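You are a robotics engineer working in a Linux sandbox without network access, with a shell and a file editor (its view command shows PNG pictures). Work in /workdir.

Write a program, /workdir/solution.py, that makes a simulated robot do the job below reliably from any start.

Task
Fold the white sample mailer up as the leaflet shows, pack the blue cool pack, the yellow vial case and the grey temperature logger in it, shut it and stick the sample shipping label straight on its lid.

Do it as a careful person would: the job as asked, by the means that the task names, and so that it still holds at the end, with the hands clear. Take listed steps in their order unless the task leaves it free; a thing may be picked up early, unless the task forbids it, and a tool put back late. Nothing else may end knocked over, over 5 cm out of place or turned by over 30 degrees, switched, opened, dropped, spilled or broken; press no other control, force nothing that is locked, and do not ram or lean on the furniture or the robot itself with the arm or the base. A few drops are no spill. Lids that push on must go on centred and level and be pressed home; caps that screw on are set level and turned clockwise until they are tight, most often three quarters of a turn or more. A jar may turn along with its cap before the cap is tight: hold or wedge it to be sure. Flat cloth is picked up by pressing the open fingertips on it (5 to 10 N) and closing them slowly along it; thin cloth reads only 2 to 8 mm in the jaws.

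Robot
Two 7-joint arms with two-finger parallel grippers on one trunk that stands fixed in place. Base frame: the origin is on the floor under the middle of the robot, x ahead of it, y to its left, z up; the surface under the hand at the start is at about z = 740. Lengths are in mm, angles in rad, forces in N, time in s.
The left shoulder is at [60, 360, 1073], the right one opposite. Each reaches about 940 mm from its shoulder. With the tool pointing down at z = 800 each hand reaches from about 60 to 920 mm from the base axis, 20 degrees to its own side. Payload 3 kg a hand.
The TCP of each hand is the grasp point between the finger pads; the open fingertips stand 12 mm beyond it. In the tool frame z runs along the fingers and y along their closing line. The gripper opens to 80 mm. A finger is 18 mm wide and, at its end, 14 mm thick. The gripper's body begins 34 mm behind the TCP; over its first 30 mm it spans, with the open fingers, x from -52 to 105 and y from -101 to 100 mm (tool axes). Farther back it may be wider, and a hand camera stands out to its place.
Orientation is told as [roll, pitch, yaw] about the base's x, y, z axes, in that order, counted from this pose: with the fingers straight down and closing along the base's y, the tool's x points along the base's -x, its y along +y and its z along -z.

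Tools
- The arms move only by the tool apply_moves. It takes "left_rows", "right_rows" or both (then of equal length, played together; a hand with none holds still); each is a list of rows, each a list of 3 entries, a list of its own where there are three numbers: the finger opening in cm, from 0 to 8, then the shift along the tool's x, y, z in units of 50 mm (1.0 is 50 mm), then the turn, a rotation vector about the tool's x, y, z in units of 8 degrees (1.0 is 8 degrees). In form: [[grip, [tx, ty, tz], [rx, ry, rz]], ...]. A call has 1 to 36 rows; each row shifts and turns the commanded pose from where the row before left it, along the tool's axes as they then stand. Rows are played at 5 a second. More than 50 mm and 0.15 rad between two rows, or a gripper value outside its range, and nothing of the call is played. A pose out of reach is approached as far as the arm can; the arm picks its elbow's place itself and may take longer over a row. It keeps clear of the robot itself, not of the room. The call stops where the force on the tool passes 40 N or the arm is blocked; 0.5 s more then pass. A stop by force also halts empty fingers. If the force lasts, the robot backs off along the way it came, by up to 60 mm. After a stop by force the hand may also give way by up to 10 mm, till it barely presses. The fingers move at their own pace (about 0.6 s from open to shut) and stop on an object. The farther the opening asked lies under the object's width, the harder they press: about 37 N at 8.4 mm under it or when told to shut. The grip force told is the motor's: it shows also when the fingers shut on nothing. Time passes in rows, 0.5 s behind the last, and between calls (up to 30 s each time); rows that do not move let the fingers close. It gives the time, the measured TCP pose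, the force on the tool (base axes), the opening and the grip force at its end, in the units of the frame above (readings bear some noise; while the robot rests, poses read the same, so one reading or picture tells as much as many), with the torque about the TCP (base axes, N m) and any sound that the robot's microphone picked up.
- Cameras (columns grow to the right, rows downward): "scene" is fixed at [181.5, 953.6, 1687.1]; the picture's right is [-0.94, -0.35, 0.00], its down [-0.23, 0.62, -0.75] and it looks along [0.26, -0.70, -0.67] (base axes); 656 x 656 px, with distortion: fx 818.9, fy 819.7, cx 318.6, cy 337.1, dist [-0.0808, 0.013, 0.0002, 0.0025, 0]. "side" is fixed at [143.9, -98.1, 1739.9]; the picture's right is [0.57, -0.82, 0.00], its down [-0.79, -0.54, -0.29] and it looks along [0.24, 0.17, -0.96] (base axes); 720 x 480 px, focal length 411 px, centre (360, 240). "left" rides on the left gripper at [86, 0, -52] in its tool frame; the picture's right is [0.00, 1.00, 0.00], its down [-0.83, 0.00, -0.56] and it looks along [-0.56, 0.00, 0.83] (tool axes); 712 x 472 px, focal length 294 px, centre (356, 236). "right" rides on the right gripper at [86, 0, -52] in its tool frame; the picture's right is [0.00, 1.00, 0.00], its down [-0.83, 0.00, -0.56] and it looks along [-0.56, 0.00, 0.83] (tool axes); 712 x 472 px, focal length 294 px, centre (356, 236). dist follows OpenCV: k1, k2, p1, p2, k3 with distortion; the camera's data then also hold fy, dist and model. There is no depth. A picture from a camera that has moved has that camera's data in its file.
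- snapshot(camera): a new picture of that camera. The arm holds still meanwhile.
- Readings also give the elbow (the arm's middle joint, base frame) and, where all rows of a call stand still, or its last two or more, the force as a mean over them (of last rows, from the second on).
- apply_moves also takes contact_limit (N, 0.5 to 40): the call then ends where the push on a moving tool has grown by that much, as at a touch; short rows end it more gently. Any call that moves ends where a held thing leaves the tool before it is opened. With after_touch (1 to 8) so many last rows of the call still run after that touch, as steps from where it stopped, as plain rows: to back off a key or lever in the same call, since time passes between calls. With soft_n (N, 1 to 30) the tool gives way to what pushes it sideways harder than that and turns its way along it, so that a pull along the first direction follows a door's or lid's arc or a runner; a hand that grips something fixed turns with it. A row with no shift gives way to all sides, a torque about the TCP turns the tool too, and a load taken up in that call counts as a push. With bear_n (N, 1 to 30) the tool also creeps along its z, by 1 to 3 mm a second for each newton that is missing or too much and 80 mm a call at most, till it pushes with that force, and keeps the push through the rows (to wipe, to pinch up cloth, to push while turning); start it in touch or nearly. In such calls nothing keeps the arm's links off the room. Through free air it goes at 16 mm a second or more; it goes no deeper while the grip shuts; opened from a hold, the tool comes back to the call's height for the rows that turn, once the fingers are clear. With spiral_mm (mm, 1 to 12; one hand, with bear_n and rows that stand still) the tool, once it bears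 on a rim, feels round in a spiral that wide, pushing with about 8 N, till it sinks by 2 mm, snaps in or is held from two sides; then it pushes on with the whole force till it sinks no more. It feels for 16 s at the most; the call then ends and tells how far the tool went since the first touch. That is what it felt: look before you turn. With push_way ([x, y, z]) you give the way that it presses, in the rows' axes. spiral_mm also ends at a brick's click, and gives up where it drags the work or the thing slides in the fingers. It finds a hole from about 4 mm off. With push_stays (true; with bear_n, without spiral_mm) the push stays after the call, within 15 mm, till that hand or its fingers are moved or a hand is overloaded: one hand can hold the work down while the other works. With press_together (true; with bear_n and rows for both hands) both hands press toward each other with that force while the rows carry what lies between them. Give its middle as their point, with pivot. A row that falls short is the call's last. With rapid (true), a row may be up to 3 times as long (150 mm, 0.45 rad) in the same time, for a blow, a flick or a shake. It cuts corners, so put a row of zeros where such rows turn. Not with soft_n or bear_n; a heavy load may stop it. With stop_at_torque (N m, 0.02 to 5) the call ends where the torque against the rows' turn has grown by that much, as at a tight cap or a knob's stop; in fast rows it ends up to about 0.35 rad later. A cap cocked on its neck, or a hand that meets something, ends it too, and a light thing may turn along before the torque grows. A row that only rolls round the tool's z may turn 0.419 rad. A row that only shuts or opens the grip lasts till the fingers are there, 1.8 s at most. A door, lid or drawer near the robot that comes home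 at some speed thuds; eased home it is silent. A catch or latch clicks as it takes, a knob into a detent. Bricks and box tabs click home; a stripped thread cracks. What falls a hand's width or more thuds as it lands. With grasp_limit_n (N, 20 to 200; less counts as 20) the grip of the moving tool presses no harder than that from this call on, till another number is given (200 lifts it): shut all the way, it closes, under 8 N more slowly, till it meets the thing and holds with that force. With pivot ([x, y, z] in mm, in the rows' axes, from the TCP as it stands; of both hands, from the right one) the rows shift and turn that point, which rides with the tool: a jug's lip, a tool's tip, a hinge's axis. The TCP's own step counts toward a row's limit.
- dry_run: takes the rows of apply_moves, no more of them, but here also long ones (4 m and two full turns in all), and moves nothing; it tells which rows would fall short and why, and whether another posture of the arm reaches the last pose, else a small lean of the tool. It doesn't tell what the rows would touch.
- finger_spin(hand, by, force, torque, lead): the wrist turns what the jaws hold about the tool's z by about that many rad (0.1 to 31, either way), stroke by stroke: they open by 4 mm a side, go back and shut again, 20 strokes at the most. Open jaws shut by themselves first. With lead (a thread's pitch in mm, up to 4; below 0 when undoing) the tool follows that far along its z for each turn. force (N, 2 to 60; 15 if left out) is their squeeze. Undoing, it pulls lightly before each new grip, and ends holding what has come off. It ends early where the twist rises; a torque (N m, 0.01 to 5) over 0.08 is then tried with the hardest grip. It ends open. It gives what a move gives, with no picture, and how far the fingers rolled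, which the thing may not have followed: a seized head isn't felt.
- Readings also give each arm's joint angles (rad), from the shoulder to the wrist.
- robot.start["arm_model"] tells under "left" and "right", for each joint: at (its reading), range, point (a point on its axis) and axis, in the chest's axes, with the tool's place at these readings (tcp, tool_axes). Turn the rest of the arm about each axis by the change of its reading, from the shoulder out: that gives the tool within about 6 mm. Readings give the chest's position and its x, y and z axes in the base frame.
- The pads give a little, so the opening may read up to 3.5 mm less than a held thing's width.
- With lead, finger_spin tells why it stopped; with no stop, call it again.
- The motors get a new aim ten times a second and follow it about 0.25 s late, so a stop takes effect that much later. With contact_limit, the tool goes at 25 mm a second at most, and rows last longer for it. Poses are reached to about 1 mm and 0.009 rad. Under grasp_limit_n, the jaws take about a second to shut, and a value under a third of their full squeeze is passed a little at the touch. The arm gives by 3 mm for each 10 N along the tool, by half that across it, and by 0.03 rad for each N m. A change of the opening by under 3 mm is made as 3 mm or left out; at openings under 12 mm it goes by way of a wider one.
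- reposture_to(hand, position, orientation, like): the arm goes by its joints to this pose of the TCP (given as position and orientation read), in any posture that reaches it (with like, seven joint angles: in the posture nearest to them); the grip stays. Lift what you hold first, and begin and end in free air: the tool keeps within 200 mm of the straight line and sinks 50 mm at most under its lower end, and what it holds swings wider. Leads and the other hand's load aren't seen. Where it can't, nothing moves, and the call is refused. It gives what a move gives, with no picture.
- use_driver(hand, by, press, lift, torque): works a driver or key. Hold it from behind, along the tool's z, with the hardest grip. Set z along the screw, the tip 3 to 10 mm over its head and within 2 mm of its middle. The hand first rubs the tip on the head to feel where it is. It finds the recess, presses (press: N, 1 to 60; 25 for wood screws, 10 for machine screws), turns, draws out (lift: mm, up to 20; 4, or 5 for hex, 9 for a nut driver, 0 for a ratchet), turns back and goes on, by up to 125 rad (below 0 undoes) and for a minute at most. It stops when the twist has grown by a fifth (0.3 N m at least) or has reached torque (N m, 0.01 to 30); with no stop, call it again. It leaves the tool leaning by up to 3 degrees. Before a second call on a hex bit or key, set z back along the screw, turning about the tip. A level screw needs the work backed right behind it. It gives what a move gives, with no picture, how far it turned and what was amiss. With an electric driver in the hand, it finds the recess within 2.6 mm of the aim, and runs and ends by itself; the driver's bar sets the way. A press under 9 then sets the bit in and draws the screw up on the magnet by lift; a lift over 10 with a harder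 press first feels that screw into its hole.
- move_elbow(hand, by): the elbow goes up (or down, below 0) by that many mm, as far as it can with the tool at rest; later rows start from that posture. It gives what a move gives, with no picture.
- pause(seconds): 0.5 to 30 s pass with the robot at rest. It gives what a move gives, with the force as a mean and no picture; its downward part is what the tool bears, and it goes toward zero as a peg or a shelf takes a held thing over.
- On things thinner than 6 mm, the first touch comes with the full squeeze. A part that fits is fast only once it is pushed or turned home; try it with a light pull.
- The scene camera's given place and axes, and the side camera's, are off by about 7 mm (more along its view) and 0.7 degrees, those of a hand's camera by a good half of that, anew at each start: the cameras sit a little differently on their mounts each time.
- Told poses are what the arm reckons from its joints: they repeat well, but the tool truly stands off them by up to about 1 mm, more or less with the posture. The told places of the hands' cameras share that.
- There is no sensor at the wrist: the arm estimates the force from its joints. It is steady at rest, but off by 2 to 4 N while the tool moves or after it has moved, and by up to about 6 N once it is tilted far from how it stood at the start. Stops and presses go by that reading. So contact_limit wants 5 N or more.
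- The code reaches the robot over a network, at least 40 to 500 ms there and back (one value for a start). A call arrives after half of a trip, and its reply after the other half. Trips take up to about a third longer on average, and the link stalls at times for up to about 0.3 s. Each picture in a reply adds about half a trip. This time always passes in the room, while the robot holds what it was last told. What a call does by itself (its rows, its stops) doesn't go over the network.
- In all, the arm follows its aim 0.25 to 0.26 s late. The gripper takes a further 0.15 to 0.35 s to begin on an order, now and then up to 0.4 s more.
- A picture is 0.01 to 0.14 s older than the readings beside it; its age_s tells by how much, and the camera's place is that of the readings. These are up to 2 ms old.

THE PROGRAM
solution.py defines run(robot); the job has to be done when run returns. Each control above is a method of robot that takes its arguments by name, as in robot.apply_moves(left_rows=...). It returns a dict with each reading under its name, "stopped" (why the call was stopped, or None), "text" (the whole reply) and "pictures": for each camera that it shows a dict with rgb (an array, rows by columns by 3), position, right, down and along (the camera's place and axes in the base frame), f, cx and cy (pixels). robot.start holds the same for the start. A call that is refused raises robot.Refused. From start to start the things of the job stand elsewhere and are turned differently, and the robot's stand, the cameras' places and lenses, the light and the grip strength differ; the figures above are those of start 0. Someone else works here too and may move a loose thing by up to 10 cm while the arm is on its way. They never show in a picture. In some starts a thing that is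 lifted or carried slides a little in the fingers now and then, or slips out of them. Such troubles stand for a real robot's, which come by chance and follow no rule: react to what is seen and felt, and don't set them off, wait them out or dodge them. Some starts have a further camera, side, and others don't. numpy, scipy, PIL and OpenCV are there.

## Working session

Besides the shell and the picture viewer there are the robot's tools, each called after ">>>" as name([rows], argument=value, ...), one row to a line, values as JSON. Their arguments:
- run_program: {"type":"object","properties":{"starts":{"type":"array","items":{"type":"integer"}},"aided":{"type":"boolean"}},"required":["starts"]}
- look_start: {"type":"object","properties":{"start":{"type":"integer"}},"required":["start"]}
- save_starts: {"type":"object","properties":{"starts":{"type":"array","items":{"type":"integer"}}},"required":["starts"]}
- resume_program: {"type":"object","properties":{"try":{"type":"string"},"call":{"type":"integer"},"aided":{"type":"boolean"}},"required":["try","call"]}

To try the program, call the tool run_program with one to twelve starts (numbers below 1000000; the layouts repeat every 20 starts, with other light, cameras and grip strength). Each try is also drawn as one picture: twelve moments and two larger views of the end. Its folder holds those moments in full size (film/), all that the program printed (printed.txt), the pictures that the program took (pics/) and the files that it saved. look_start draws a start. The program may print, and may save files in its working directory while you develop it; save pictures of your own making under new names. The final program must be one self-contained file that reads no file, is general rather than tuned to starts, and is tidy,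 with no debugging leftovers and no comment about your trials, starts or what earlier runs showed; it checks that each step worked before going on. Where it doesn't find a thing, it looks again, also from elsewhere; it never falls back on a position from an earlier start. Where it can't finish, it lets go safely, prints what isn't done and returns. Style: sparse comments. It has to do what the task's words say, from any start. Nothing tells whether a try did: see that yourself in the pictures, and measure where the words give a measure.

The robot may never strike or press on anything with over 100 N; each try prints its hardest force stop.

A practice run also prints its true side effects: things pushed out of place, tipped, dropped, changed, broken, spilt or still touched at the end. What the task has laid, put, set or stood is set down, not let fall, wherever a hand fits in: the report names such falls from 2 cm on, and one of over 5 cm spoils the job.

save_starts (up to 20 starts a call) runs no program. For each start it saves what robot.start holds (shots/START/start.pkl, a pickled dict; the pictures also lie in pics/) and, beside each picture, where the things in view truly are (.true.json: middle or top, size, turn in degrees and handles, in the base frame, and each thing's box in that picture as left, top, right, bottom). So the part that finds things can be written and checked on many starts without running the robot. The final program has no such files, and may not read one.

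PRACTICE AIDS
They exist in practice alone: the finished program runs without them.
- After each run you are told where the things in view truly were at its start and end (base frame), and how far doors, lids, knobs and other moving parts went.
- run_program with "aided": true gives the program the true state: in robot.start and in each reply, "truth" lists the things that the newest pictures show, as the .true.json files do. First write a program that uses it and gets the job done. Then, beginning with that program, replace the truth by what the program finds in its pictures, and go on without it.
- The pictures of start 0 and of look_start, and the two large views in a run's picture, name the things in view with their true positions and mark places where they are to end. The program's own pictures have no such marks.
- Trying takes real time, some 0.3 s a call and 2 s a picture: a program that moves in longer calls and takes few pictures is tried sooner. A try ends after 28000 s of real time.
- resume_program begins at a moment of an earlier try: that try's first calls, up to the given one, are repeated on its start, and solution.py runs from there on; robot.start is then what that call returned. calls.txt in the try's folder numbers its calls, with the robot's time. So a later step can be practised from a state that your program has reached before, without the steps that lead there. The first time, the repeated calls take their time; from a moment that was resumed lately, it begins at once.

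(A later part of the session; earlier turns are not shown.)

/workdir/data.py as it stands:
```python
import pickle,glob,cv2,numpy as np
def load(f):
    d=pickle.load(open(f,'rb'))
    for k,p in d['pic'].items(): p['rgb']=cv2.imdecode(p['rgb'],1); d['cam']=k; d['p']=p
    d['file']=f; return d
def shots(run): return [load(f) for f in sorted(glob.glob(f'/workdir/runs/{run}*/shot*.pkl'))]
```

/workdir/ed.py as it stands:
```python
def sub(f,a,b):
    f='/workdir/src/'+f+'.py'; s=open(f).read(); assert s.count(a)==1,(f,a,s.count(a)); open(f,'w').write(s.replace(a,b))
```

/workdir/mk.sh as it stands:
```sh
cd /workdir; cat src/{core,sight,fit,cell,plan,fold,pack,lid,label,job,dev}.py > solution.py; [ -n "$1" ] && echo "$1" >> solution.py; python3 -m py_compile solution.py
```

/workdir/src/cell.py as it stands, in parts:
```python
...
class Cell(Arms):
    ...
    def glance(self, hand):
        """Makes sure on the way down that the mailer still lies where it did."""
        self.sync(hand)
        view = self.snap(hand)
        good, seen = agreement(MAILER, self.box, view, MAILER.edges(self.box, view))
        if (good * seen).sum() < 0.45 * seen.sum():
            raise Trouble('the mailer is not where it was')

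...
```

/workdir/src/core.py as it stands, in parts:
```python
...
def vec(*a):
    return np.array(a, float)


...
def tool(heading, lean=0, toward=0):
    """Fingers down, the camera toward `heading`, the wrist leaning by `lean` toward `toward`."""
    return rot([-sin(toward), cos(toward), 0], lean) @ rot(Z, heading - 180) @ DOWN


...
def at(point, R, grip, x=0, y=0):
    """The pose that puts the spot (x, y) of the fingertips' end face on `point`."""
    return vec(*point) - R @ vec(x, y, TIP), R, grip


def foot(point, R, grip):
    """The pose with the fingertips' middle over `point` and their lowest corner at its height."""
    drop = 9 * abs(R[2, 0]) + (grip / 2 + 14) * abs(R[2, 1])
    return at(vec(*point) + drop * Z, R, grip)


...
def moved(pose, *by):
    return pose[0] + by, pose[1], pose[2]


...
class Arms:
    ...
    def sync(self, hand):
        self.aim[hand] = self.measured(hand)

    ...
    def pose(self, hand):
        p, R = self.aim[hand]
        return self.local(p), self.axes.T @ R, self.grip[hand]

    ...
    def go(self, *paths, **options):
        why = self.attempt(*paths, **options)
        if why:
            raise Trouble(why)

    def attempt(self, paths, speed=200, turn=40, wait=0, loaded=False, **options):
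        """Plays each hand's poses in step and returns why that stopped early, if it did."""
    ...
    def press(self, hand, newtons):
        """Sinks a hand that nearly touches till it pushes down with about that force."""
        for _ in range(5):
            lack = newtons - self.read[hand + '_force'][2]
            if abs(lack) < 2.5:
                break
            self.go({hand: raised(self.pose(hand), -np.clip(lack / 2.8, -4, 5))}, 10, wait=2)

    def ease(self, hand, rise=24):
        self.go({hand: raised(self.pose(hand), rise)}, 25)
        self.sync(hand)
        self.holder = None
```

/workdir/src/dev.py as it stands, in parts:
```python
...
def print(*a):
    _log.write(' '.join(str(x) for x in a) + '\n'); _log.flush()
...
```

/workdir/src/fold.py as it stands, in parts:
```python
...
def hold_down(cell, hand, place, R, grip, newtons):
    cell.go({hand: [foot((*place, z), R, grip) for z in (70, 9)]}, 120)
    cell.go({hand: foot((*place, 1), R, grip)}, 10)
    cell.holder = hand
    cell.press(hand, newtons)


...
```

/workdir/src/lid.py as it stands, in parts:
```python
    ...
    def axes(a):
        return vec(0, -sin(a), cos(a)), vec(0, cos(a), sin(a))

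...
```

```bash
cd /workdir; ls runs | tail -12; cat runs/072*/log.txt | cut -c1-260; cat lg.sh; cat res.py; cat sum.sh
```

```text
064_start1
065_start1
066_start1
067_start1
068_start22
068_start27
068_start28
068_start32
069_start27
070_start27
071_start27
072_start27
STEP 1 folding the front wall call 68
[69 t=128 fold_front:1645] l[-171.5   30.7  183.7] e[-1.5  0.7  1.4] F[ 1  0 -1] g80 Jr4:0.04 r[200.3 -60.7 181.7] e[ 0.3 -0.7 -0.6] F[1 1 0] g0 | box [ 0.4 -1.5  2. ] y-0.3 t0 
variant lean+
[70 t=131 hold_down:898] Jl1:0.10 l[-25.8  -4.2  24.2] e[-0.8  0.8  0.3] F[0 1 0] g80 | box [ 0.4 -1.5  2. ] y-0.3 t0 
[71 t=133 hold_down:899] l[-26.5  -3.6  17.8] e[-1.5  1.4  1.9] F[0 0 5] g80 | box [ 0.4 -1.5  1. ] y-0.3 t0 
[72 t=134 press:279] l[-26.4  -3.2  17.7] e[-1.4  1.8  5.1] F[-3 -2 13] g80 | box [ 0.4 -0.5  1. ] y-0.3 t0 
[73 t=135 fold_front:1650] l[-26.   -0.6  17.7] e[-1.   0.4  5.1] F[-1 -3 13] g80 | box [1.4 1.5 1. ] y-0.3 t0 
  ! 74 stopped in row 4 (left hand): the force on the tool passed its limit at 40 N 
[74 t=137 fold_front:1650] l[-26.2   1.9  17.9] e[-1.2 -1.1  5.3] F[ 0  1 -1] g80 | box [1.4 3.5 1. ] y-0.3 t0 
[75 t=138 ease:282] l[-26.2   2.2  41.6] e[ 0.   0.3 -0.3] F[ 0  0 -1] g80 | box [1.4 3.5 1. ] y-0.3 t0 
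variant upright
[76 t=140 hold_down:898] l[-24.7 -10.9  20.9] e[ 0.3 -0.9 -0.4] F[ 1  0 -1] g80 | box [1.4 3.5 1. ] y-0.3 t0 
[77 t=142 hold_down:899] l[-24.3 -10.3  15.3] e[ 0.7 -0.3  2. ] F[ 0 -1  5] g80 | box [1.4 3.5 1. ] y-0.3 t0 
[78 t=143 press:279] l[-24.2 -10.3  15.2] e[ 0.8 -0.3  5.1] F[-3 -1 15] g80 | box [1.4 3.5 1. ] y-0.3 t0 
  ! 79 stopped in row 4 (left hand): the force on the tool passed its limit at 40 N 
[79 t=144 fold_front:1650] l[-24.3  -9.   15.4] e[ 0.7 -3.   5.3] F[ 1  0 -1] g80 | box [1.5 5.5 2. ] y-0.3 t0 
[80 t=146 ease:282] l[-24.5  -9.3  39. ] e[-0.2 -0.3 -0.4] F[ 1  0 -1] g80 | box [1.5 5.5 2. ] y-0.3 t0 
# usage: lg.sh run keep-regex [angles to keep]
f=$(ls -d /workdir/runs/$1* | head -1)/log.txt
python3 - "$f" "$2" "$3" <<'PY'
import sys,re
keep=sys.argv[3].split()
for l in open(sys.argv[1]):
    l=re.sub(r' +',' ',l.rstrip()).replace('[ ','[').replace(' ]',']')
    m=re.match(r' ?(?:\[|! )(\d+)',l); n=int(m[1]) if m else globals().get('n',0)
    sel=sys.argv[2]
    if re.fullmatch(r'\d+-\d+',sel):
        a,b=map(int,sel.split('-'))
        if not a<=n<=b: continue
    elif not re.search(sel,l): continue
    if keep: l=re.sub(r' ([a-z]+)=-?\d+',lambda m:m[0] if m[1] in keep else '',l)
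    if 'E' not in keep: l=re.sub(r' e\[[^\]]*\]','',l)
    l=re.sub(r'(\d)\.0?(?=[ \]])',r'\1',l)
    print(l[:200])
PY
# res.py RUN sK : resume at step K ; res.py RUN N : resume at the last look that ends at or before call N
import sys,pickle,glob,numpy as np
from data import load
d=glob.glob(f'runs/{sys.argv[1]}*')[0]; f=open(d+'/states.pkl','rb'); S=[]
try:
    while True: S.append(pickle.load(f))
except EOFError: pass
a=sys.argv[2]
if a[0]=='s': s=next(s for s in S if s['k']==int(a[1:]))
else:
    s=[s for s in S if s['n']<=int(a)][-1]
    if len(sys.argv)>3:
        z=load(f'{d}/shot{int(a):04d}.pkl'); m=z['truth']['white sample mailer']; s['n']=int(a); s['cell']['box']={**z['box'],'x':m['centre'][0],'y':m['centre'][1],'yaw':m['yaw']}; s['T']=z['truth']
        for k in ('aim','grip'): s['cell'].pop(k)
        s['reframe']=1
open('solution.py','a').write(f'\nRESUME={pickle.dumps(s)!r}\n'); print('resume at call',s['n'])
# usage: sum.sh RUN : one short digest per start
cd /workdir; for d in runs/$1*; do echo "== $d"; python3 - $d/log.txt "$2" <<'PY'
import sys,re
out='';J={}
for l in open(sys.argv[1]):
    l=re.sub(r' +',' ',l.rstrip()).replace('[ ','[').replace(' ]',']')
    if l.startswith('['):
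        for m in re.finditer(r'J(\w\d):(-?[\d.]+)',l):
            if float(m[2])<0.04: J.setdefault(re.search(r' (\w+):\d+\]',l)[1][:8]+'.'+m[1],1)
        continue
    if l.startswith('STEP'): out+=f" |{l.split()[1]}:"
    elif l.startswith(' ='): out+=' '+','.join(re.findall(r'[a-z]=(-?\d+)',l))+(' w'+l[3:7] if float(l[3:7])<0.68 else '')+''.join(' '+x for x in re.findall(r'\w+:-?\d+/-?\d+',l) if x[:2] not in('rt','ri','lt','li'))
    elif l.startswith(' #'): out+='\n'+l[:170]+'\n' if sys.argv[2] else ''
    elif l.startswith('SURVEY'): out+=re.sub(r'(\.\d)\d+',r'\1',l[:l.index('mount')])
    else: out+='\n  '+l.replace(' (the readings are from after the stop); the commanded pose is now the measured one','').replace('the force on the tool passed its limit','force')[:130]+'\n'
print(re.sub(r'\n+','\n',out).rstrip(), *J)
PY
done
```

```bash
cd /workdir; grep -n "fold_front\|STEP\|!" runs/068_start27/log.txt | cut -c1-250 | head -80
```

```text
1:STEP -1 surveying the bench call 0
12:STEP 0 clearing the bench call 17
40:  ! 51 stopped in row 2 (right hand): the force on the tool changed by as much as was asked; the commanded pose now lies on the row's line, as far along as the tool got
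45:STEP 1 folding the front wall call 53
57:[69 t=129 fold_front:953] l[-171.3   30.5  183.2] e[-1.3  0.5  0.9] F[ 0  1 -1] g80 Jr4:0.04 r[199.9 -60.6 181.7] e[-0.1 -0.6 -0.6] F[1 0 1] g0 | box [ 0.4 -1.5  2. ] y-0.3 t0 
58:[71 t=132 fold_front:955] r[  43.4 -132.6   39.6] e[-0.6  0.3  0. ] F[ 2 -2  1] g0 | box [ 0.4 -1.5  2. ] y-0.3 t0 
59:[72 t=134 fold_front:957] r[  42.8 -118.1  -19.5] e[-1.2 -0.3  1. ] F[ 1 -1  0] g0 | box [ 0.4 -0.5  2. ] y-0.3 t0 
63:  ! 76 stopped in row 7 (left hand): the force on the tool passed its limit at 40 N 
64:[76 t=142 fold_front:959] r[  43.2 -117.4   -0.7] e[ -0.8  -4.6 -12.3] F[ 4 -1  1] g0 | box [0.4 3.5 2. ] y0.7 t0 fw=3
116:[131 t=209 fold_front:953] l[-170.2   29.6  182.8] e[-0.2 -0.4  0.5] F[ 0  0 -2] g80 Jr4:0.09 r[199.4 -59.3 181.8] e[-0.6  0.7 -0.5] F[0 0 0] g0 | box [ 0.5 -1.6  2. ] y0.5 t0 
117:[133 t=213 fold_front:955] r[  43.6 -131.9   37.9] e[-0.4  1.  -1.7] F[1 0 1] g0 | box [ 0.5 -1.6  2. ] y0.5 t0 fw=1
118:[134 t=214 fold_front:957] r[  44.6 -115.7  -21.3] e[ 0.6  2.1 -0.8] F[ 2 -2  2] g0 | box [0.5 0.4 2. ] y0.5 t0 fw=1
122:  ! 138 stopped in row 7 (left hand): the force on the tool passed its limit at 40 N 
123:[138 t=222 fold_front:959] r[  44.9 -115.9   -3.3] e[  0.9  -3.1 -14.9] F[ 3 -2 -1] g0 | box [0.5 3.4 2. ] y0.5 t0 fw=4
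175:[193 t=290 fold_front:953] l[-171.1   30.4  182.3] e[-1.1  0.4  0. ] F[ 0  1 -1] g80 Jr4:0.09 r[199.9 -58.8 182.3] e[-0.1  1.2  0. ] F[0 0 0] g0 | box [ 0.7 -1.6  2. ] y0.1 t0 
176:[195 t=293 fold_front:955] r[  43.4 -131.2   39.3] e[-0.6  1.6 -0.3] F[2 1 1] g0 | box [ 0.7 -1.6  2. ] y0.1 t0 fw=1
177:[196 t=295 fold_front:957] r[  42.6 -115.6  -20.3] e[-1.4  2.2  0.2] F[2 0 2] g0 | box [-0.3  0.5  2. ] y0.1 t0 fw=1
181:  ! 200 stopped in row 5 (left hand): the force on the tool passed its limit at 40 N 
182:[200 t=302 fold_front:959] r[  42.8 -115.3   -6.2] e[ -1.2  -2.5 -17.8] F[1 0 2] g0 | box [0.8 5.4 2. ] y0.1 t0 fw=1
233:[254 t=369 fold_front:953] l[-170.8   30.2  182.4] e[-0.8  0.2  0.1] F[ 0  0 -1] g80 Jr4:0.10 r[199.3 -59.6 182.2] e[-0.7  0.4 -0.1] F[0 2 0] g0 | box [ 0.7 -0.8  2. ] y-0.0 t0 
234:[256 t=372 fold_front:955] r[  43.2 -132.    38.3] e[-0.8  0.9 -1.3] F[0 1 0] g0 | box [ 0.7 -0.8  2. ] y-0.0 t0 fw=1
235:[257 t=374 fold_front:957] r[  42.9 -116.   -20.5] e[-1.1  1.7  0. ] F[2 2 1] g0 | box [0.8 1.2 2. ] y-0.0 t0 fw=1
239:  ! 261 stopped in row 7 (left hand): the force on the tool passed its limit at 40 N 
240:[261 t=382 fold_front:959] r[  44.1 -115.4   -1.2] e[  0.1  -2.7 -12.8] F[ 1 -1 -1] g0 | box [1.8 4.1 2. ] y1.0 t0 fw=5
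```

```bash
cd /workdir; ls runs/072_start27 | head -30; tail -15 runs/072_start27/calls.txt | cut -c1-300; cat runs/072_start27/printed.txt | head -20; grep -c . runs/0*/log.txt | tail -3; grep -h "passed its limit" runs/0[3-7]*/log.txt | sed 's/.*stopped in//' | cut -c1-100 | sort | uniq -c | sort -rn | head -20
```

```text
calls.txt
film
film.png
log.txt
pics
printed.txt
solution.py
states.pkl
66 124.2 s apply_moves
67 124.3 s snapshot
68 124.4 s snapshot
69 128.4 s apply_moves
70 131.2 s apply_moves
71 132.6 s apply_moves
72 134.0 s apply_moves
73 135.3 s apply_moves
74 136.8 s apply_moves
75 138.3 s apply_moves
76 140.1 s apply_moves
77 141.5 s apply_moves
78 142.8 s apply_moves
79 144.4 s apply_moves
80 146.0 s apply_moves
runs/070_start27/log.txt:22
runs/071_start27/log.txt:369
runs/072_start27/log.txt:17
      6  row 3 (left hand): the force on the tool passed its limit at 40 N 
      5  row 5 (left hand): the force on the tool passed its limit at 40 N 
      4  row 5 (left hand): the force on the tool passed its limit at 40 N (the readings are from after the 
      4  row 2 (right hand): the force on the tool passed its limit at 40 N 
      3  row 7 (left hand): the force on the tool passed its limit at 40 N (the readings are from after the 
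      3  row 7 (left hand): the force on the tool passed its limit at 40 N 
      3  row 3 (right hand): the force on the tool passed its limit at 40 N 
      3  row 27 (left hand): the force on the tool passed its limit at 40 N (the readings are from after the
      3  row 27 (left hand): the force on the tool passed its limit at 40 N 
      3  row 1 (left hand): the force on the tool passed its limit at 40 N 
      2  row 6 (right hand): the force on the tool passed its limit at 42 N (the readings are from after the
      2  row 6 (right hand): the force on the tool passed its limit at 42 N 
      2  row 6 (left hand): the force on the tool passed its limit at 40 N (the readings are from after the 
      2  row 6 (left hand): the force on the tool passed its limit at 40 N 
      2  row 5 (right hand): the force on the tool passed its limit at 51 N 
      2  row 4 (left hand): the force on the tool passed its limit at 40 N 
      2  row 26 (left hand): the force on the tool passed its limit at 40 N (the readings are from after the
      2  row 26 (left hand): the force on the tool passed its limit at 40 N 
      1  row 9 (right hand): the force on the tool passed its limit at 42 N 
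      1  row 9 (right hand): the force on the tool passed its limit at 40 N (the readings are from after the
```

```bash
cd /workdir; for d in runs/0[3-7]*; do [ -f $d/log.txt ] && grep -A1 "passed its limit" $d/log.txt | grep -v "^--" | sed "s|^|${d#runs/} |" | cut -c1-210; done | grep -v "^069\|^07\|^068_start27" | sed 's/the force on the tool passed its limit//' | head -70
```

```text
032_start11   ! 8 stopped in row 9 (right hand):  at 42 N 
032_start11 [8 t=286 TROUBLE stopped in row 9 (right hand): the force] r[277.8  -8.3  12.3] e[0. 0. 0.] F[2 1 0] g80 | box [1. 2. 2.] y0.0 t0 bw=69 fw=90 lbe=83 lfe=86 rfe=83
036_start11   ! 7 stopped in row 2 (right hand):  at 40 N 
036_start11 [7 t=321 (12, 16)] r[88.7 -5.7 29.6] e[0. 0. 0.] F[5 2 1] g12 | box [0. 4. 2.] y0.0 t0 bw=81 fw=90 lbe=84 lfe=85 rbe=90 rfe=90 riw=112 row=90 rwt=64
038_start11   ! 9 stopped in row 2 (left hand):  at 42 N 
038_start11 [9 t=402 (12, 19)] l[-88.8  -5.6  37.7] e[0. 0. 0.] F[-1 -1  0] g19 | box [-3.  2.  2.] y-1.0 t0 bw=88 fw=90 lbe=90 lfe=90 liw=79 llw=1 low=90 l=6 riw=99 row=90 rwt=80
040_start11   ! 8 heard: click, click / stopped in row 1 (left hand):  at 40 N 
040_start11 [8 t=401 (10, 21, 20)] l[-89.   -7.7  26.3] e[0. 0. 0.] F[1 1 2] g20 | box [-2.  3.  2.] y-2.0 t0 bw=89 fw=90 lfe=90 liw=86 llw=1 low=90 lwt=93 riw=99 row=90 rwt=80
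040_start11 {'stopped': 'stopped in row 1 (left hand):  at 40 N (the readings are from after the stop); the commanded pose is now the measured one', 'clock': 401.2, 'heard'
040_start11 [9 t=404 (10, 18, 20)] l[-89.4  -7.3  26.2] e[2.6 0.7 8.2] F[ 4 -3 22] g20 | box [-2.  3.  2.] y-2.0 t0 bw=89 fw=90 lfe=90 liw=86 llw=1 low=90 lwt=93 riw=99 row=90 rwt=80
045_start11   ! 32 stopped in row 3 (right hand):  at 40 N 
045_start11 [32 t=42 TROUBLE stopped in row 3 (right hand): the force] r[ 19.6 -38.1  42.6] e[0. 0. 0.] F[4 1 1] g0 | box [-0.3  6.   2. ] y0.0 t0 
045_start14   ! 29 stopped in row 3 (right hand):  at 40 N 
045_start14 [29 t=42 TROUBLE stopped in row 3 (right hand): the force] r[ 20.8 -35.   57.9] e[0. 0. 0.] F[ 1  1 -3] g0 | box [0. 0. 2.] y0.0 t0 
045_start31   ! 5 stopped in row 3 (right hand):  at 40 N 
045_start31 [5 t=8 TROUBLE stopped in row 3 (right hand): the force] r[-5.1 30.5 15.7] e[0. 0. 0.] F[ 1  0 -1] g80 | box [-3.1  0.7  2. ] y0.0 t0 
046_start31   ! 25 stopped in row 2 (right hand):  at 40 N 
046_start31 [25 t=48 TROUBLE stopped in row 2 (right hand): the force] l[ -44.7 -107.1  -22.7] e[0. 0. 0.] F[0 0 1] g0 | box [-1.  2.  1.] y0.0 t0 fw=1
046_start51   ! 139 stopped in row 4 (right hand):  at 40 N 
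046_start51 [139 t=340 (10, 16, 18)] r[87.5 -5.4 31.4] e[0. 0. 0.] F[ 1 -2  0] g20 | box [2. 1. 2.] y0.0 t0 bw=79 fw=90 lbe=84 lfe=85 rbe=89 rfe=90 riw=116 row=90 rwt=49
055_start11   ! 79 stopped in row 12 (left hand):  at 40 N 
055_start11 [79 t=138 fold_front:796] r[  45.4 -103.7   29.2] e[  1.4 -64.5  -5.4] F[ 4 -1  1] g0 | box [ 1. 10.  5.] y1.0 t3 bw=3 fw=26
055_start11 folding the front wall: stopped in row 12 (left hand):  at 40 N (the readings are from after the stop); the commanded pose is now the measured one
055_start11 [81 t=142 retreat:612] l[-23.   25.5  16.9] e[0. 0. 0.] F[-3 -5 22] g80 | box [ 1. 10.  1.] y1.0 t0 fw=33
055_start11   ! 97 stopped in row 4 (right hand):  at 48 N 
055_start11 [97 t=174 fold_front:796] r[  43.3 -128.4  -18. ] e[ -0.7 -89.2 -52.6] F[ 2  1 -2] g0 | box [0. 0. 1.] y0.0 t0 fw=17
055_start11 folding the front wall: stopped in row 4 (right hand):  at 48 N (the readings are from after the stop); the commanded pose is now the measured one
055_start11 [99 t=178 retreat:612] l[-24.2  20.2  17. ] e[0. 0. 0.] F[-5 -5 22] g80 | box [ 1. -0.  1.] y0.0 t0 fw=17
055_start11   ! 115 stopped in row 4 (right hand):  at 46 N 
055_start11 [115 t=212 fold_front:796] r[  42.8 -128.2  -18.6] e[ -1.2 -89.  -53.2] F[2 1 0] g7 | box [0. 1. 1.] y0.0 t0 fw=17
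055_start11 folding the front wall: stopped in row 4 (right hand):  at 46 N (the readings are from after the stop); the commanded pose is now the measured one
055_start11 [117 t=215 retreat:612] l[-23.6  20.4  16.9] e[0. 0. 0.] F[-3 -5 22] g80 | box [0. 1. 1.] y0.0 t0 fw=17
055_start11   ! 133 stopped in row 6 (right hand):  at 42 N 
055_start11 [133 t=248 fold_front:796] r[  43.8 -130.2   -8.1] e[ -0.2 -91.  -42.7] F[ 3  0 -1] g10 | box [0. 1. 1.] y0.0 t0 fw=17
055_start11 folding the front wall: stopped in row 6 (right hand):  at 42 N (the readings are from after the stop); the commanded pose is now the measured one
055_start11 [135 t=252 retreat:612] l[-24.4  21.5  17.1] e[0.1 0.1 0. ] F[-4 -6 20] g80 | box [0. 1. 1.] y0.0 t0 fw=17
055_start3   ! 95 stopped in row 26 (left hand):  at 40 N 
055_start3 [95 t=233 fold_back:834] l[-150.2  187.6   35. ] e[-37.5  -1.2   7.7] F[ 0 -3  2] g0 | box [ 0.9 -4.   2. ] y1.0 t0 
055_start3 folding the back wall: stopped in row 26 (left hand):  at 40 N (the readings are from after the stop); the commanded pose is now the measured one
055_start3 [97 t=237 retreat:612] l[-150.1  187.8   35.1] e[0.1 0.2 0.1] F[-1 -5  2] g16 r[172.8   0.8  17.8] e[0. 0. 0.] F[ 4 -6 16] g76 | box [-0.1 -4.   2. ] y1.0 t0 
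055_start3   ! 112 stopped in row 27 (left hand):  at 40 N 
055_start3 [112 t=275 fold_back:834] l[-146.8  189.2   34.7] e[-34.1   0.4   8.3] F[-1 -4  2] g0 | box [0.1 1.  2. ] y0.0 t0 
055_start3 folding the back wall: stopped in row 27 (left hand):  at 40 N (the readings are from after the stop); the commanded pose is now the measured one
055_start3 [114 t=279 retreat:612] l[-146.7  188.9   35.4] e[ 0.1 -0.3  0.7] F[ 0 -3  0] g16 r[173.    0.7  17.8] e[0. 0. 0.] F[ 2 -7 18] g76 | box [0.1 1.  2. ] y0.0 t0 
055_start3   ! 129 stopped in row 27 (left hand):  at 40 N 
055_start3 [129 t=319 fold_back:834] l[-148.6  188.7   35. ] e[-35.9  -0.1   8.6] F[-2 -3  3] g8 | box [0. 0. 2.] y0.0 t0 
055_start3 folding the back wall: stopped in row 27 (left hand):  at 40 N (the readings are from after the stop); the commanded pose is now the measured one
055_start3 [131 t=323 retreat:612] l[-148.6  188.8   35.3] e[0.  0.1 0.3] F[-1 -4  0] g16 r[172.8   0.4  17.6] e[0. 0. 0.] F[ 4 -7 17] g76 | box [-0.9  1.1  2. ] y0.0 t0 
055_start3   ! 146 stopped in row 27 (left hand):  at 40 N 
055_start3 [146 t=362 fold_back:834] l[-147.4  188.5   35.3] e[-34.7  -0.5   9.3] F[-3 -5  3] g0 | box [0.1 1.  2. ] y0.0 t0 
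055_start3 folding the back wall: stopped in row 27 (left hand):  at 40 N (the readings are from after the stop); the commanded pose is now the measured one
055_start3 [148 t=366 retreat:612] l[-147.5  189.    35.4] e[-0.1  0.5  0.1] F[-1 -4  1] g16 r[174.   -0.6  17.9] e[-0.1  0.   0. ] F[ 2 -5 17] g76 | box [0.1 1.  2. ] y0.0 t0 
058_start11   ! 51 stopped in row 9 (right hand):  at 40 N 
058_start11 [51 t=95 slide_blank:783] l[-189.6  -96.2   14.7] e[-2.6  3.2  0.8] F[-4 -2  4] g0 r[113.7  55.7  15.6] e[ 3.4 -2.3  1.7] F[6 0 1] g0 | box [-38.8 -15.4   2. ] y2.0 t0 
058_start11 placing the blank: stopped in row 9 (right hand):  at 40 N (the readings are from after the stop); the commanded pose is now the measured one
058_start11 [52 t=96 back_out:248] l[-189.7  -95.7   14.8] e[-0.6 -0.8  0.9] F[-6 -5  6] g0 r[112.9  55.9  15.4] e[-0.8  0.2 -0.2] F[7 0 3] g0 | box [-38.8 -15.4   2. ] y2.0 t0 
058_start11   ! 55 stopped in row 2 (left hand):  at 41 N 
058_start11 [55 t=98 back_out:248] l[-182.   -78.4   17.4] e[-14.2  -6.    3.5] F[-4 -1 10] g2 | box [-41.5 -18.7   2. ] y3.0 t0 
058_start11   ! 64 stopped in row 2 (right hand):  at 40 N 
058_start11 [64 t=110 back_out:248] r[150.4  61.2  15.3] e[-4.5 -4.2  1.4] F[2 1 3] g0 | box [-38.2 -22.4   2. ] y2.0 t0 
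058_start11   ! 209 stopped in row 14 (right hand):  at 44 N 
058_start11 [209 t=482 roll_side:996] l[-97.7   2.1  64.4] e[-2.3  1.8 -0.1] F[ 1 -2  8] g43 r[ 99.1  -0.1 100.1] e[-5.8  7.9 54.8] F[ 0 -1  0] g80 | box [-13.  -2.   1.] y-1.0 t0 lbe=124 lfe=92 llw=1 rbe=86 rf
058_start11 locking the right wall: stopped in row 14 (right hand):  at 44 N (the readings are from after the stop); the commanded pose is now the measured one
058_start11 [211 t=486 back_out:248] l[-96.8   2.1  63.6] e[ 0.2  0.1 -0.1] F[ 0 -2 15] g43 r[98.  -8.4 80.4] e[ 2.6 -0.4  2.2] F[3 2 1] g80 | box [-13.  -2.   1.] y-1.0 t0 lbe=126 lfe=94 llw=1 rbe=86 rfe=86 ri
058_start3   ! 64 stopped in row 6 (left hand):  at 40 N 
058_start3 [64 t=142 fold_front:865] r[  45.2 -112.4   -5.9] e[  1.2 -72.1 -36.4] F[ 0 -3  2] g0 | box [1. 2. 3.] y0.0 t1 bw=1 fw=4
058_start3 folding the front wall: stopped in row 6 (left hand):  at 40 N (the readings are from after the stop); the commanded pose is now the measured one
058_start3 [66 t=146 back_out:248] l[-23.3  13.3  16.8] e[0.2 0.5 0. ] F[-5 -6 20] g80 r[  43.3 -113.4   -2.3] e[-0.7 -0.5 -0.5] F[ 1 -4  1] g0 | box [2.1 3.  1. ] y0.0 t0 fw=8
058_start3   ! 104 stopped in row 30 (left hand):  at 40 N 
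058_start3 [104 t=211 fold_front:865] Jr6:0.07 r[ 44.  -43.6  34.8] e[ 0.  -3.3  4.3] F[-2 -2  8] g0 | box [0.2 9.  1. ] y2.0 t0 fw=120
```

```bash
cd /workdir; cat > x1.py <<'E'
def fold_front(cell):
  try:
    def series(name, hand, place, R, grip, N, zoff=0):
        res=[]
        cell.go({hand: [foot((*place, z), R, grip) for z in (70, 9)]}, 120)
        cell.go({hand: foot((*place, 1+zoff), R, grip)}, 10)
        cell.press(hand, N); p=cell.pose(hand)
        for dv in (4,8,4,0,-4,0):
            why=cell.attempt({hand: moved(p,0,dv,0)}, 5)
            F=cell.axes.T@cell.read[hand+'_force']
            res.append('STOP' if why else f'{F[1]:.0f}/{F[2]:.0f}')
            if why: break
        print('RES',name,hand,grip,N,res, vec(*cell.read[hand+'_joint angles']))
        cell.sync(hand); cell.ease(hand)
    cell.go({'right': at((260, -20, 170), tool(90), 0), 'left': at((-170, 30, 170), tool(90), 80)})
    U=tool(90,0,90)
    series('card','left',(-25,-10),U,80,7)
    series('card','left',(-25,-10),U,0,14)
    series('card','left',(-25,-10),U,80,14)
    cell.go({'left': at((-270, 30, 100), tool(90), 80)})
    series('bench','left',(-290,60),U,80,14,-3)
    cell.go({'left': at((-270, 30, 200), tool(90), 80)})
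    cell.go({'right': at((25, 0, 100), tool(90), 80)})
    series('card','right',(25,0),U,80,14)
    series('card','right',(25,0),U,0,14)
    series('card','right',(25,0),U,80,9)
  except Trouble as e: print(e)
  raise SystemExit
E
bash mk.sh "$(cat x1.py)"; python3 res.py 068_start27 68
```

```text
resume at call 68
```

>>> resume_program(try="068_start27", call=68, aided=true)

```text
start 27: the program ran to its end; ended at 166 s after 25 calls; force stops 3, the hardest at 40 N; side effects: none; picture: runs/073_start27/film.png
truly, at the start (base frame, mm): white sample mailer middle [423.0, -65.0, 741.0], turned -65.0 degrees; blue cool pack middle [331.0, 261.0, 748.0], turned 144.0 degrees; white sample mailer inside top [427.0, -63.0, 743.0], turned -65.0 degrees; yellow vial case middle [623.0, 226.0, 749.0], turned -119.0 degrees; grey temperature logger middle [459.0, -360.0, 748.0], turned 135.0 degrees; sample shipping label middle [585.0, -297.0, 815.0], turned -121.0 degrees; white sample mailer left lid wing middle [533.0, 102.0, 741.0], turned to 0.0 degrees (shut 90.0, open 0.0); white sample mailer left back ear middle [450.0, 75.0, 741.0], turned to 0.0 degrees (shut 90.0, open 0.0); white sample mailer tuck flap middle [649.0, 42.0, 741.0], turned to -0.0 degrees (shut 90.0, open 0.0); white sample mailer lid middle [576.0, 8.0, 741.0], turned to -0.0 degrees (shut 90.0, open 0.0); label feeder middle [622.0, -319.0, 777.0], turned -121.0 degrees; white sample mailer back wall middle [501.0, -28.0, 741.0], turned to -0.0 degrees (shut 90.0, open 0.0); mailer leaflet middle [794.0, -6.0, 873.0], turned -91.0 degrees; white sample mailer right inner wall middle [503.0, -233.0, 741.0], turned to 0.0 degrees (shut 90.0, open 0.0);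 white sample mailer left outer wall middle [371.0, 46.0, 741.0], turned to -0.0 degrees (shut 90.0, open 0.0); white sample mailer left wall top middle [357.0, 75.0, 741.0], turned to 0.0 degrees (shut 90.0, open 0.0)
truly, at the end (base frame, mm): white sample mailer middle [348.0, 38.0, 742.0], turned -89.0 degrees; white sample mailer inside top [352.0, 38.0, 743.0], turned -89.0 degrees; yellow vial case middle [616.0, 360.0, 749.0], turned -119.0 degrees; grey temperature logger middle [436.0, -341.0, 748.0], turned 135.0 degrees; sample shipping label middle [585.0, -297.0, 815.0], turned -121.0 degrees; white sample mailer left inner wall middle [346.0, 224.0, 742.0], turned to 0.0 degrees (shut 90.0, open 0.0); white sample mailer left wall top middle [346.0, 193.0, 742.0], turned to 0.0 degrees (shut 90.0, open 0.0); white sample mailer left back ear middle [431.0, 154.0, 742.0], turned to 0.0 degrees (shut 90.0, open 0.0); white sample mailer left outer wall middle [347.0, 160.0, 742.0], turned to 0.0 degrees (shut 90.0, open 0.0); white sample mailer right inner wall middle [350.0, -149.0, 742.0], turned to 0.0 degrees (shut 90.0, open 0.0); white sample mailer right wall top middle [350.0, -117.0, 742.0], turned to 0.0 degrees (shut 90.0, open 0.0); white sample mailer left lid wing middle [517.0, 143.0, 742.0], turned to 0.0 degrees (shut 90.0, open 0.0); white sample mailer right outer wall middle [350.0, -85.0, 742.0], turned to 0.0 degrees (shut 90.0, open 0.0); white sample mailer left front ear middle [263.0, 152.0, 742.0], turned to 0.0 degrees (shut 90.0, open 0.0); white sample mailer right front ear middle [265.0, -78.0, 742.0], turned to 0.0 degrees (shut 90.0, open 0.0); white sample mailer right back ear middle [434.0, -76.0, 742.0], turned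 to 0.0 degrees (shut 90.0, open 0.0)
truly, parts that move: white sample mailer left lid wing turns from 90 (shut) to 0 (open) degrees: 0 at the start, 0 to 0 on the way, 0 at the end; white sample mailer left back ear turns from 90 (shut) to 0 (open) degrees: 0 at the start, 0 to 0 on the way, 0 at the end; white sample mailer tuck flap turns from 90 (shut) to 0 (open) degrees: -0 at the start, -0 to -0 on the way, -0 at the end; white sample mailer lid turns from 90 (shut) to 0 (open) degrees: -0 at the start, -0 to -0 on the way, -0 at the end; white sample mailer back wall turns from 90 (shut) to 0 (open) degrees: -0 at the start, -0 to -0 on the way, -0 at the end; white sample mailer right inner wall turns from 90 (shut) to 0 (open) degrees: 0 at the start, 0 to 0 on the way, 0 at the end; white sample mailer left outer wall turns from 90 (shut) to 0 (open) degrees: -0 at the start, -0 to -0 on the way, 0 at the end; white sample mailer left wall top turns from 90 (shut) to 0 (open) degrees: 0 at the start, 0 to 0 on the way, 0 at the end
```

```bash
cd /workdir; grep "RES\|!" runs/073*/log.txt | cut -c1-200
```

```text
  ! 74 stopped in row 2 (left hand): the force on the tool passed its limit at 40 N 
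RES card left 80 7 ['-2/7', 'STOP'] [ 1.5  0.5 -0.5  2.6  1.   0.3 -3. ]
RES card left 0 14 ['-6/15', '-7/16', '4/13', '5/14', '5/13', '-4/15'] [ 1.5  0.5 -0.5  2.6  1.   0.2 -3. ]
  ! 89 stopped in row 3 (left hand): the force on the tool passed its limit at 40 N 
RES card left 80 14 ['STOP'] [ 1.5  0.5 -0.5  2.6  1.   0.3 -3. ]
  ! 93 stopped in row 6 (left hand): the force on the tool passed its limit at 40 N 
```

```bash
cd /workdir; tail -4 runs/073*/log.txt | cut -c1-200; python3 - <<'E'
s=open('x1.py').read()
a=s.index("    series('card','left',(-25,-10),U,80,7)"); b=s.index("  except Trouble")
s=s[:a]+"""    for place,g in (((-25,-10),70),((-25,-10),40),((0,-10),80),((-25,20),80),((-10,-10),60),((-25,-10),76),((-45,-10),40)):
        series(f'card {place}','left',place,U,g,14)
    cell.go({'left': at((-270, 30, 200), tool(90), 80)})
    cell.go({'right': at((25, 0, 100), tool(90), 80)})
    series('card','right',(25,0),U,80,14)
    series('card','right',(-25,0),U,80,14)
"""+s[b:]
open('x1.py','w').write(s)
E
bash mk.sh "$(cat x1.py)"; python3 res.py 068_start27 68
```

```text
[92 t=164 series:1647] l[-289.    60.2   20.2] e[ 1.   0.2 -1.1] F[0 1 0] g80 | box [3.4 0.5 2. ] y0.7 t0 
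  ! 93 stopped in row 6 (left hand): the force on the tool passed its limit at 40 N 
[93 t=166 series:1648] l[-289.5   60.    12.4] e[0.5 0.  2.1] F[ 0  0 -1] g80 | box [3.4 0.5 2. ] y0.7 t0 
stopped in row 6 (left hand): the force on the tool passed its limit at 40 N (the readings are from after the stop); the commanded pose is now the measured one
resume at call 68
```

>>> resume_program(try="068_start27", call=68, aided=true)

```text
start 27: the program ran to its end; ended at 212 s after 57 calls; force stops 9, the hardest at 40 N; side effects: none; picture: runs/074_start27/film.png
truly, at the start (base frame, mm): white sample mailer middle [423.0, -65.0, 741.0], turned -65.0 degrees; blue cool pack middle [331.0, 261.0, 748.0], turned 144.0 degrees; white sample mailer inside top [427.0, -63.0, 743.0], turned -65.0 degrees; yellow vial case middle [623.0, 226.0, 749.0], turned -119.0 degrees; grey temperature logger middle [459.0, -360.0, 748.0], turned 135.0 degrees; sample shipping label middle [585.0, -297.0, 815.0], turned -121.0 degrees; white sample mailer left lid wing middle [533.0, 102.0, 741.0], turned to 0.0 degrees (shut 90.0, open 0.0); white sample mailer left back ear middle [450.0, 75.0, 741.0], turned to 0.0 degrees (shut 90.0, open 0.0); white sample mailer tuck flap middle [649.0, 42.0, 741.0], turned to -0.0 degrees (shut 90.0, open 0.0); white sample mailer lid middle [576.0, 8.0, 741.0], turned to -0.0 degrees (shut 90.0, open 0.0); label feeder middle [622.0, -319.0, 777.0], turned -121.0 degrees; white sample mailer back wall middle [501.0, -28.0, 741.0], turned to -0.0 degrees (shut 90.0, open 0.0); mailer leaflet middle [794.0, -6.0, 873.0], turned -91.0 degrees; white sample mailer right inner wall middle [503.0, -233.0, 741.0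], turned to 0.0 degrees (shut 90.0, open 0.0); white sample mailer left outer wall middle [371.0, 46.0, 741.0], turned to -0.0 degrees (shut 90.0, open 0.0); white sample mailer left wall top middle [357.0, 75.0, 741.0], turned to 0.0 degrees (shut 90.0, open 0.0)
truly, at the end (base frame, mm): white sample mailer middle [373.0, 41.0, 741.0], turned -90.0 degrees; white sample mailer inside top [377.0, 41.0, 743.0], turned -90.0 degrees; yellow vial case middle [616.0, 360.0, 749.0], turned -119.0 degrees; grey temperature logger middle [436.0, -341.0, 748.0], turned 135.0 degrees; sample shipping label middle [585.0, -297.0, 815.0], turned -121.0 degrees; white sample mailer front wall middle [288.0, 41.0, 742.0], turned to 0.0 degrees (shut 90.0, open 0.0); white sample mailer left outer wall middle [372.0, 163.0, 742.0], turned to 0.0 degrees (shut 90.0, open 0.0); white sample mailer left front ear middle [288.0, 155.0, 742.0], turned to 0.0 degrees (shut 90.0, open 0.0); white sample mailer back wall middle [459.0, 41.0, 741.0], turned to -0.0 degrees (shut 90.0, open 0.0); white sample mailer left wall top middle [372.0, 196.0, 742.0], turned to 0.0 degrees (shut 90.0, open 0.0); white sample mailer left back ear middle [457.0, 156.0, 742.0], turned to 0.0 degrees (shut 90.0, open 0.0); white sample mailer right outer wall middle [373.0, -82.0, 742.0], turned to 0.0 degrees (shut 90.0, open 0.0); white sample mailer right front ear middle [289.0, -74.0, 742.0], turned to 0.0 degrees (shut 90.0, open 0.0); white sample mailer left inner wall middle [372.0, 228.0, 742.0], turned to 0.0 degrees (shut 90.0, open 0.0); white sample mailer right back ear middle [458.0, -74.0, 742.0], turned to 0.0 degrees (shut 90.0, open 0.0); white sample mailer right wall top middle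 [374.0, -114.0, 742.0], turned to 0.0 degrees (shut 90.0, open 0.0)
truly, parts that move: white sample mailer left lid wing turns from 90 (shut) to 0 (open) degrees: 0 at the start, 0 to 0 on the way, 0 at the end; white sample mailer left back ear turns from 90 (shut) to 0 (open) degrees: 0 at the start, 0 to 0 on the way, 0 at the end; white sample mailer tuck flap turns from 90 (shut) to 0 (open) degrees: -0 at the start, -0 to -0 on the way, -0 at the end; white sample mailer lid turns from 90 (shut) to 0 (open) degrees: -0 at the start, -0 to -0 on the way, 0 at the end; white sample mailer back wall turns from 90 (shut) to 0 (open) degrees: -0 at the start, -0 to -0 on the way, -0 at the end; white sample mailer right inner wall turns from 90 (shut) to 0 (open) degrees: 0 at the start, 0 to 0 on the way, 0 at the end; white sample mailer left outer wall turns from 90 (shut) to 0 (open) degrees: -0 at the start, -0 to -0 on the way, 0 at the end; white sample mailer left wall top turns from 90 (shut) to 0 (open) degrees: 0 at the start, 0 to 0 on the way, 0 at the end
```

```bash
cd /workdir; grep "RES\|!" runs/074*/log.txt | cut -c1-200
```

```text
  ! 73 stopped in row 4 (left hand): the force on the tool passed its limit at 40 N 
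RES card (-25, -10) left 70 14 ['STOP'] [ 1.5  0.5 -0.5  2.6  1.   0.3 -3. ]
  ! 78 stopped in row 4 (left hand): the force on the tool passed its limit at 40 N 
RES card (-25, -10) left 40 14 ['STOP'] [ 1.5  0.5 -0.5  2.6  1.   0.2 -3. ]
  ! 84 stopped in row 4 (left hand): the force on the tool passed its limit at 40 N 
RES card (0, -10) left 80 14 ['-6/14', 'STOP'] [ 1.5  0.5 -0.5  2.5  0.9  0.3 -2.9]
  ! 89 stopped in row 3 (left hand): the force on the tool passed its limit at 40 N 
RES card (-25, 20) left 80 14 ['STOP'] [ 1.4  0.5 -0.5  2.5  0.9  0.3 -3. ]
  ! 94 stopped in row 4 (left hand): the force on the tool passed its limit at 40 N 
RES card (-10, -10) left 60 14 ['STOP'] [ 1.5  0.5 -0.5  2.5  0.9  0.3 -3. ]
  ! 100 stopped in row 4 (left hand): the force on the tool passed its limit at 40 N 
RES card (-25, -10) left 76 14 ['-6/15', 'STOP'] [ 1.4  0.5 -0.4  2.6  0.9  0.2 -3. ]
  ! 108 stopped in row 4 (left hand): the force on the tool passed its limit at 40 N 
RES card (-45, -10) left 40 14 ['-6/15', '-6/16', '4/14', 'STOP'] [ 1.4  0.4 -0.4  2.6  0.9  0.2 -3.1]
  ! 118 stopped in row 3 (right hand): the force on the tool passed its limit at 40 N 
RES card right 80 14 ['-4/13', '-4/12', '5/11', 'STOP'] [ 1.2  0.5 -0.2  2.4  0.4  0.3 -2.5]
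  ! 124 stopped in row 3 (right hand): the force on the tool passed its limit at 40 N 
RES card right 80 14 ['-5/13', 'STOP'] [ 1.2  0.6 -0.2  2.3  0.3  0.3 -2.4]
```

```bash
cd /workdir; python3 - <<'E'
from ed import sub
sub('fold',"hold_down(cell, 'left', (-25, -24), tool(90, 24, 90), 80, 19)","hold_down(cell, 'left', (0, -24), tool(90, 24, 90), 0, 17)")
sub('fold',"hold_down(cell, 'left', (-25, 10), tool(90, 22, 90), 80, 20)","hold_down(cell, 'left', (0, 10), tool(90, 22, 90), 0, 18)")
sub('fold',"'left': at((-170, 30, 170), tool(90), 80)})\n    cell.glance('left')","'left': at((-170, 30, 170), tool(90), 0)})\n    cell.glance('left')")
E
bash mk.sh "STOP=4"; python3 res.py 068_start27 68
```

```text
resume at call 68
```

>>> resume_program(try="068_start27", call=68, aided=true)

```text
start 27: the program ran to its end; ended at 305 s after 73 calls; force stops 0; side effects: none; picture: runs/075_start27/film.png
truly, at the start (base frame, mm): white sample mailer middle [423.0, -65.0, 741.0], turned -65.0 degrees; blue cool pack middle [331.0, 261.0, 748.0], turned 144.0 degrees; white sample mailer inside top [427.0, -63.0, 743.0], turned -65.0 degrees; yellow vial case middle [623.0, 226.0, 749.0], turned -119.0 degrees; grey temperature logger middle [459.0, -360.0, 748.0], turned 135.0 degrees; sample shipping label middle [585.0, -297.0, 815.0], turned -121.0 degrees; white sample mailer left lid wing middle [533.0, 102.0, 741.0], turned to 0.0 degrees (shut 90.0, open 0.0); white sample mailer left back ear middle [450.0, 75.0, 741.0], turned to 0.0 degrees (shut 90.0, open 0.0); white sample mailer tuck flap middle [649.0, 42.0, 741.0], turned to -0.0 degrees (shut 90.0, open 0.0); white sample mailer lid middle [576.0, 8.0, 741.0], turned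 to -0.0 degrees (shut 90.0, open 0.0); label feeder middle [622.0, -319.0, 777.0], turned -121.0 degrees; white sample mailer back wall middle [501.0, -28.0, 741.0], turned to -0.0 degrees (shut 90.0, open 0.0); mailer leaflet middle [794.0, -6.0, 873.0], turned -91.0 degrees; white sample mailer right inner wall middle [503.0, -233.0, 741.0], turned to 0.0 degrees (shut 90.0, open 0.0); white sample mailer left outer wall middle [371.0, 46.0, 741.0], turned to -0.0 degrees (shut 90.0, open 0.0); white sample mailer left wall top middle [357.0, 75.0, 741.0], turned to 0.0 degrees (shut 90.0, open 0.0)
truly, at the end (base frame, mm): white sample mailer middle [352.0, 39.0, 742.0], turned -88.0 degrees; blue cool pack middle [315.0, 340.0, 748.0], turned 144.0 degrees; white sample mailer inside top [356.0, 39.0, 743.0], turned -88.0 degrees; yellow vial case middle [616.0, 360.0, 749.0], turned -119.0 degrees; grey temperature logger middle [436.0, -341.0, 748.0], turned 135.0 degrees; sample shipping label middle [585.0, -297.0, 815.0], turned -121.0 degrees; white sample mailer left lid wing middle [428.0, 145.0, 853.0], turned to 1.5 degrees (shut 90.0, open 0.0); white sample mailer right lid wing middle [434.0, -62.0, 853.0], turned to 0.0 degrees (shut 90.0, open 0.0); white sample mailer tuck flap middle [446.0, 42.0, 931.0], turned to -0.0 degrees (shut 90.0, open 0.0); white sample mailer lid middle [431.0, 41.0, 852.0], turned to 1.3 degrees (shut 90.0, open 0.0); white sample mailer left back ear middle [411.0, 156.0, 768.0], turned to -1.4 degrees (shut 90.0, open 0.0); white sample mailer right back ear middle [418.0, -74.0, 768.0], turned to -1.4 degrees (shut 90.0, open 0.0); white sample mailer right front ear middle [292.0, -77.0, 768.0], turned to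 0.0 degrees (shut 90.0, open 0.0); white sample mailer right wall top middle [356.0, -116.0, 742.0], turned to -0.2 degrees (shut 90.0, open 0.0); white sample mailer right outer wall middle [355.0, -83.0, 742.0], turned to 0.0 degrees (shut 90.0, open 0.0); white sample mailer left outer wall middle [348.0, 162.0, 742.0], turned to 0.0 degrees (shut 90.0, open 0.0)
truly, parts that move: white sample mailer left lid wing turns from 90 (shut) to 0 (open) degrees: 0 at the start, 0 to 6.3 on the way, 1.5 at the end; white sample mailer left back ear turns from 90 (shut) to 0 (open) degrees: 0 at the start, -1.5 to 2.2 on the way, -1.4 at the end; white sample mailer tuck flap turns from 90 (shut) to 0 (open) degrees: -0 at the start, -0 to -0 on the way, -0 at the end; white sample mailer lid turns from 90 (shut) to 0 (open) degrees: -0 at the start, -0 to 1.3 on the way, 1.3 at the end; white sample mailer back wall turns from 90 (shut) to 0 (open) degrees: -0 at the start, -0 to 77.8 on the way, 77.7 at the end; white sample mailer right inner wall turns from 90 (shut) to 0 (open) degrees: 0 at the start, 0 to 0.3 on the way, 0.2 at the end; white sample mailer left outer wall turns from 90 (shut) to 0 (open) degrees: -0 at the start, -0 to 2.3 on the way, 0 at the end; white sample mailer left wall top turns from 90 (shut) to 0 (open) degrees: 0 at the start, 0 to 0.3 on the way, 0.2 at the end
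DONE
```

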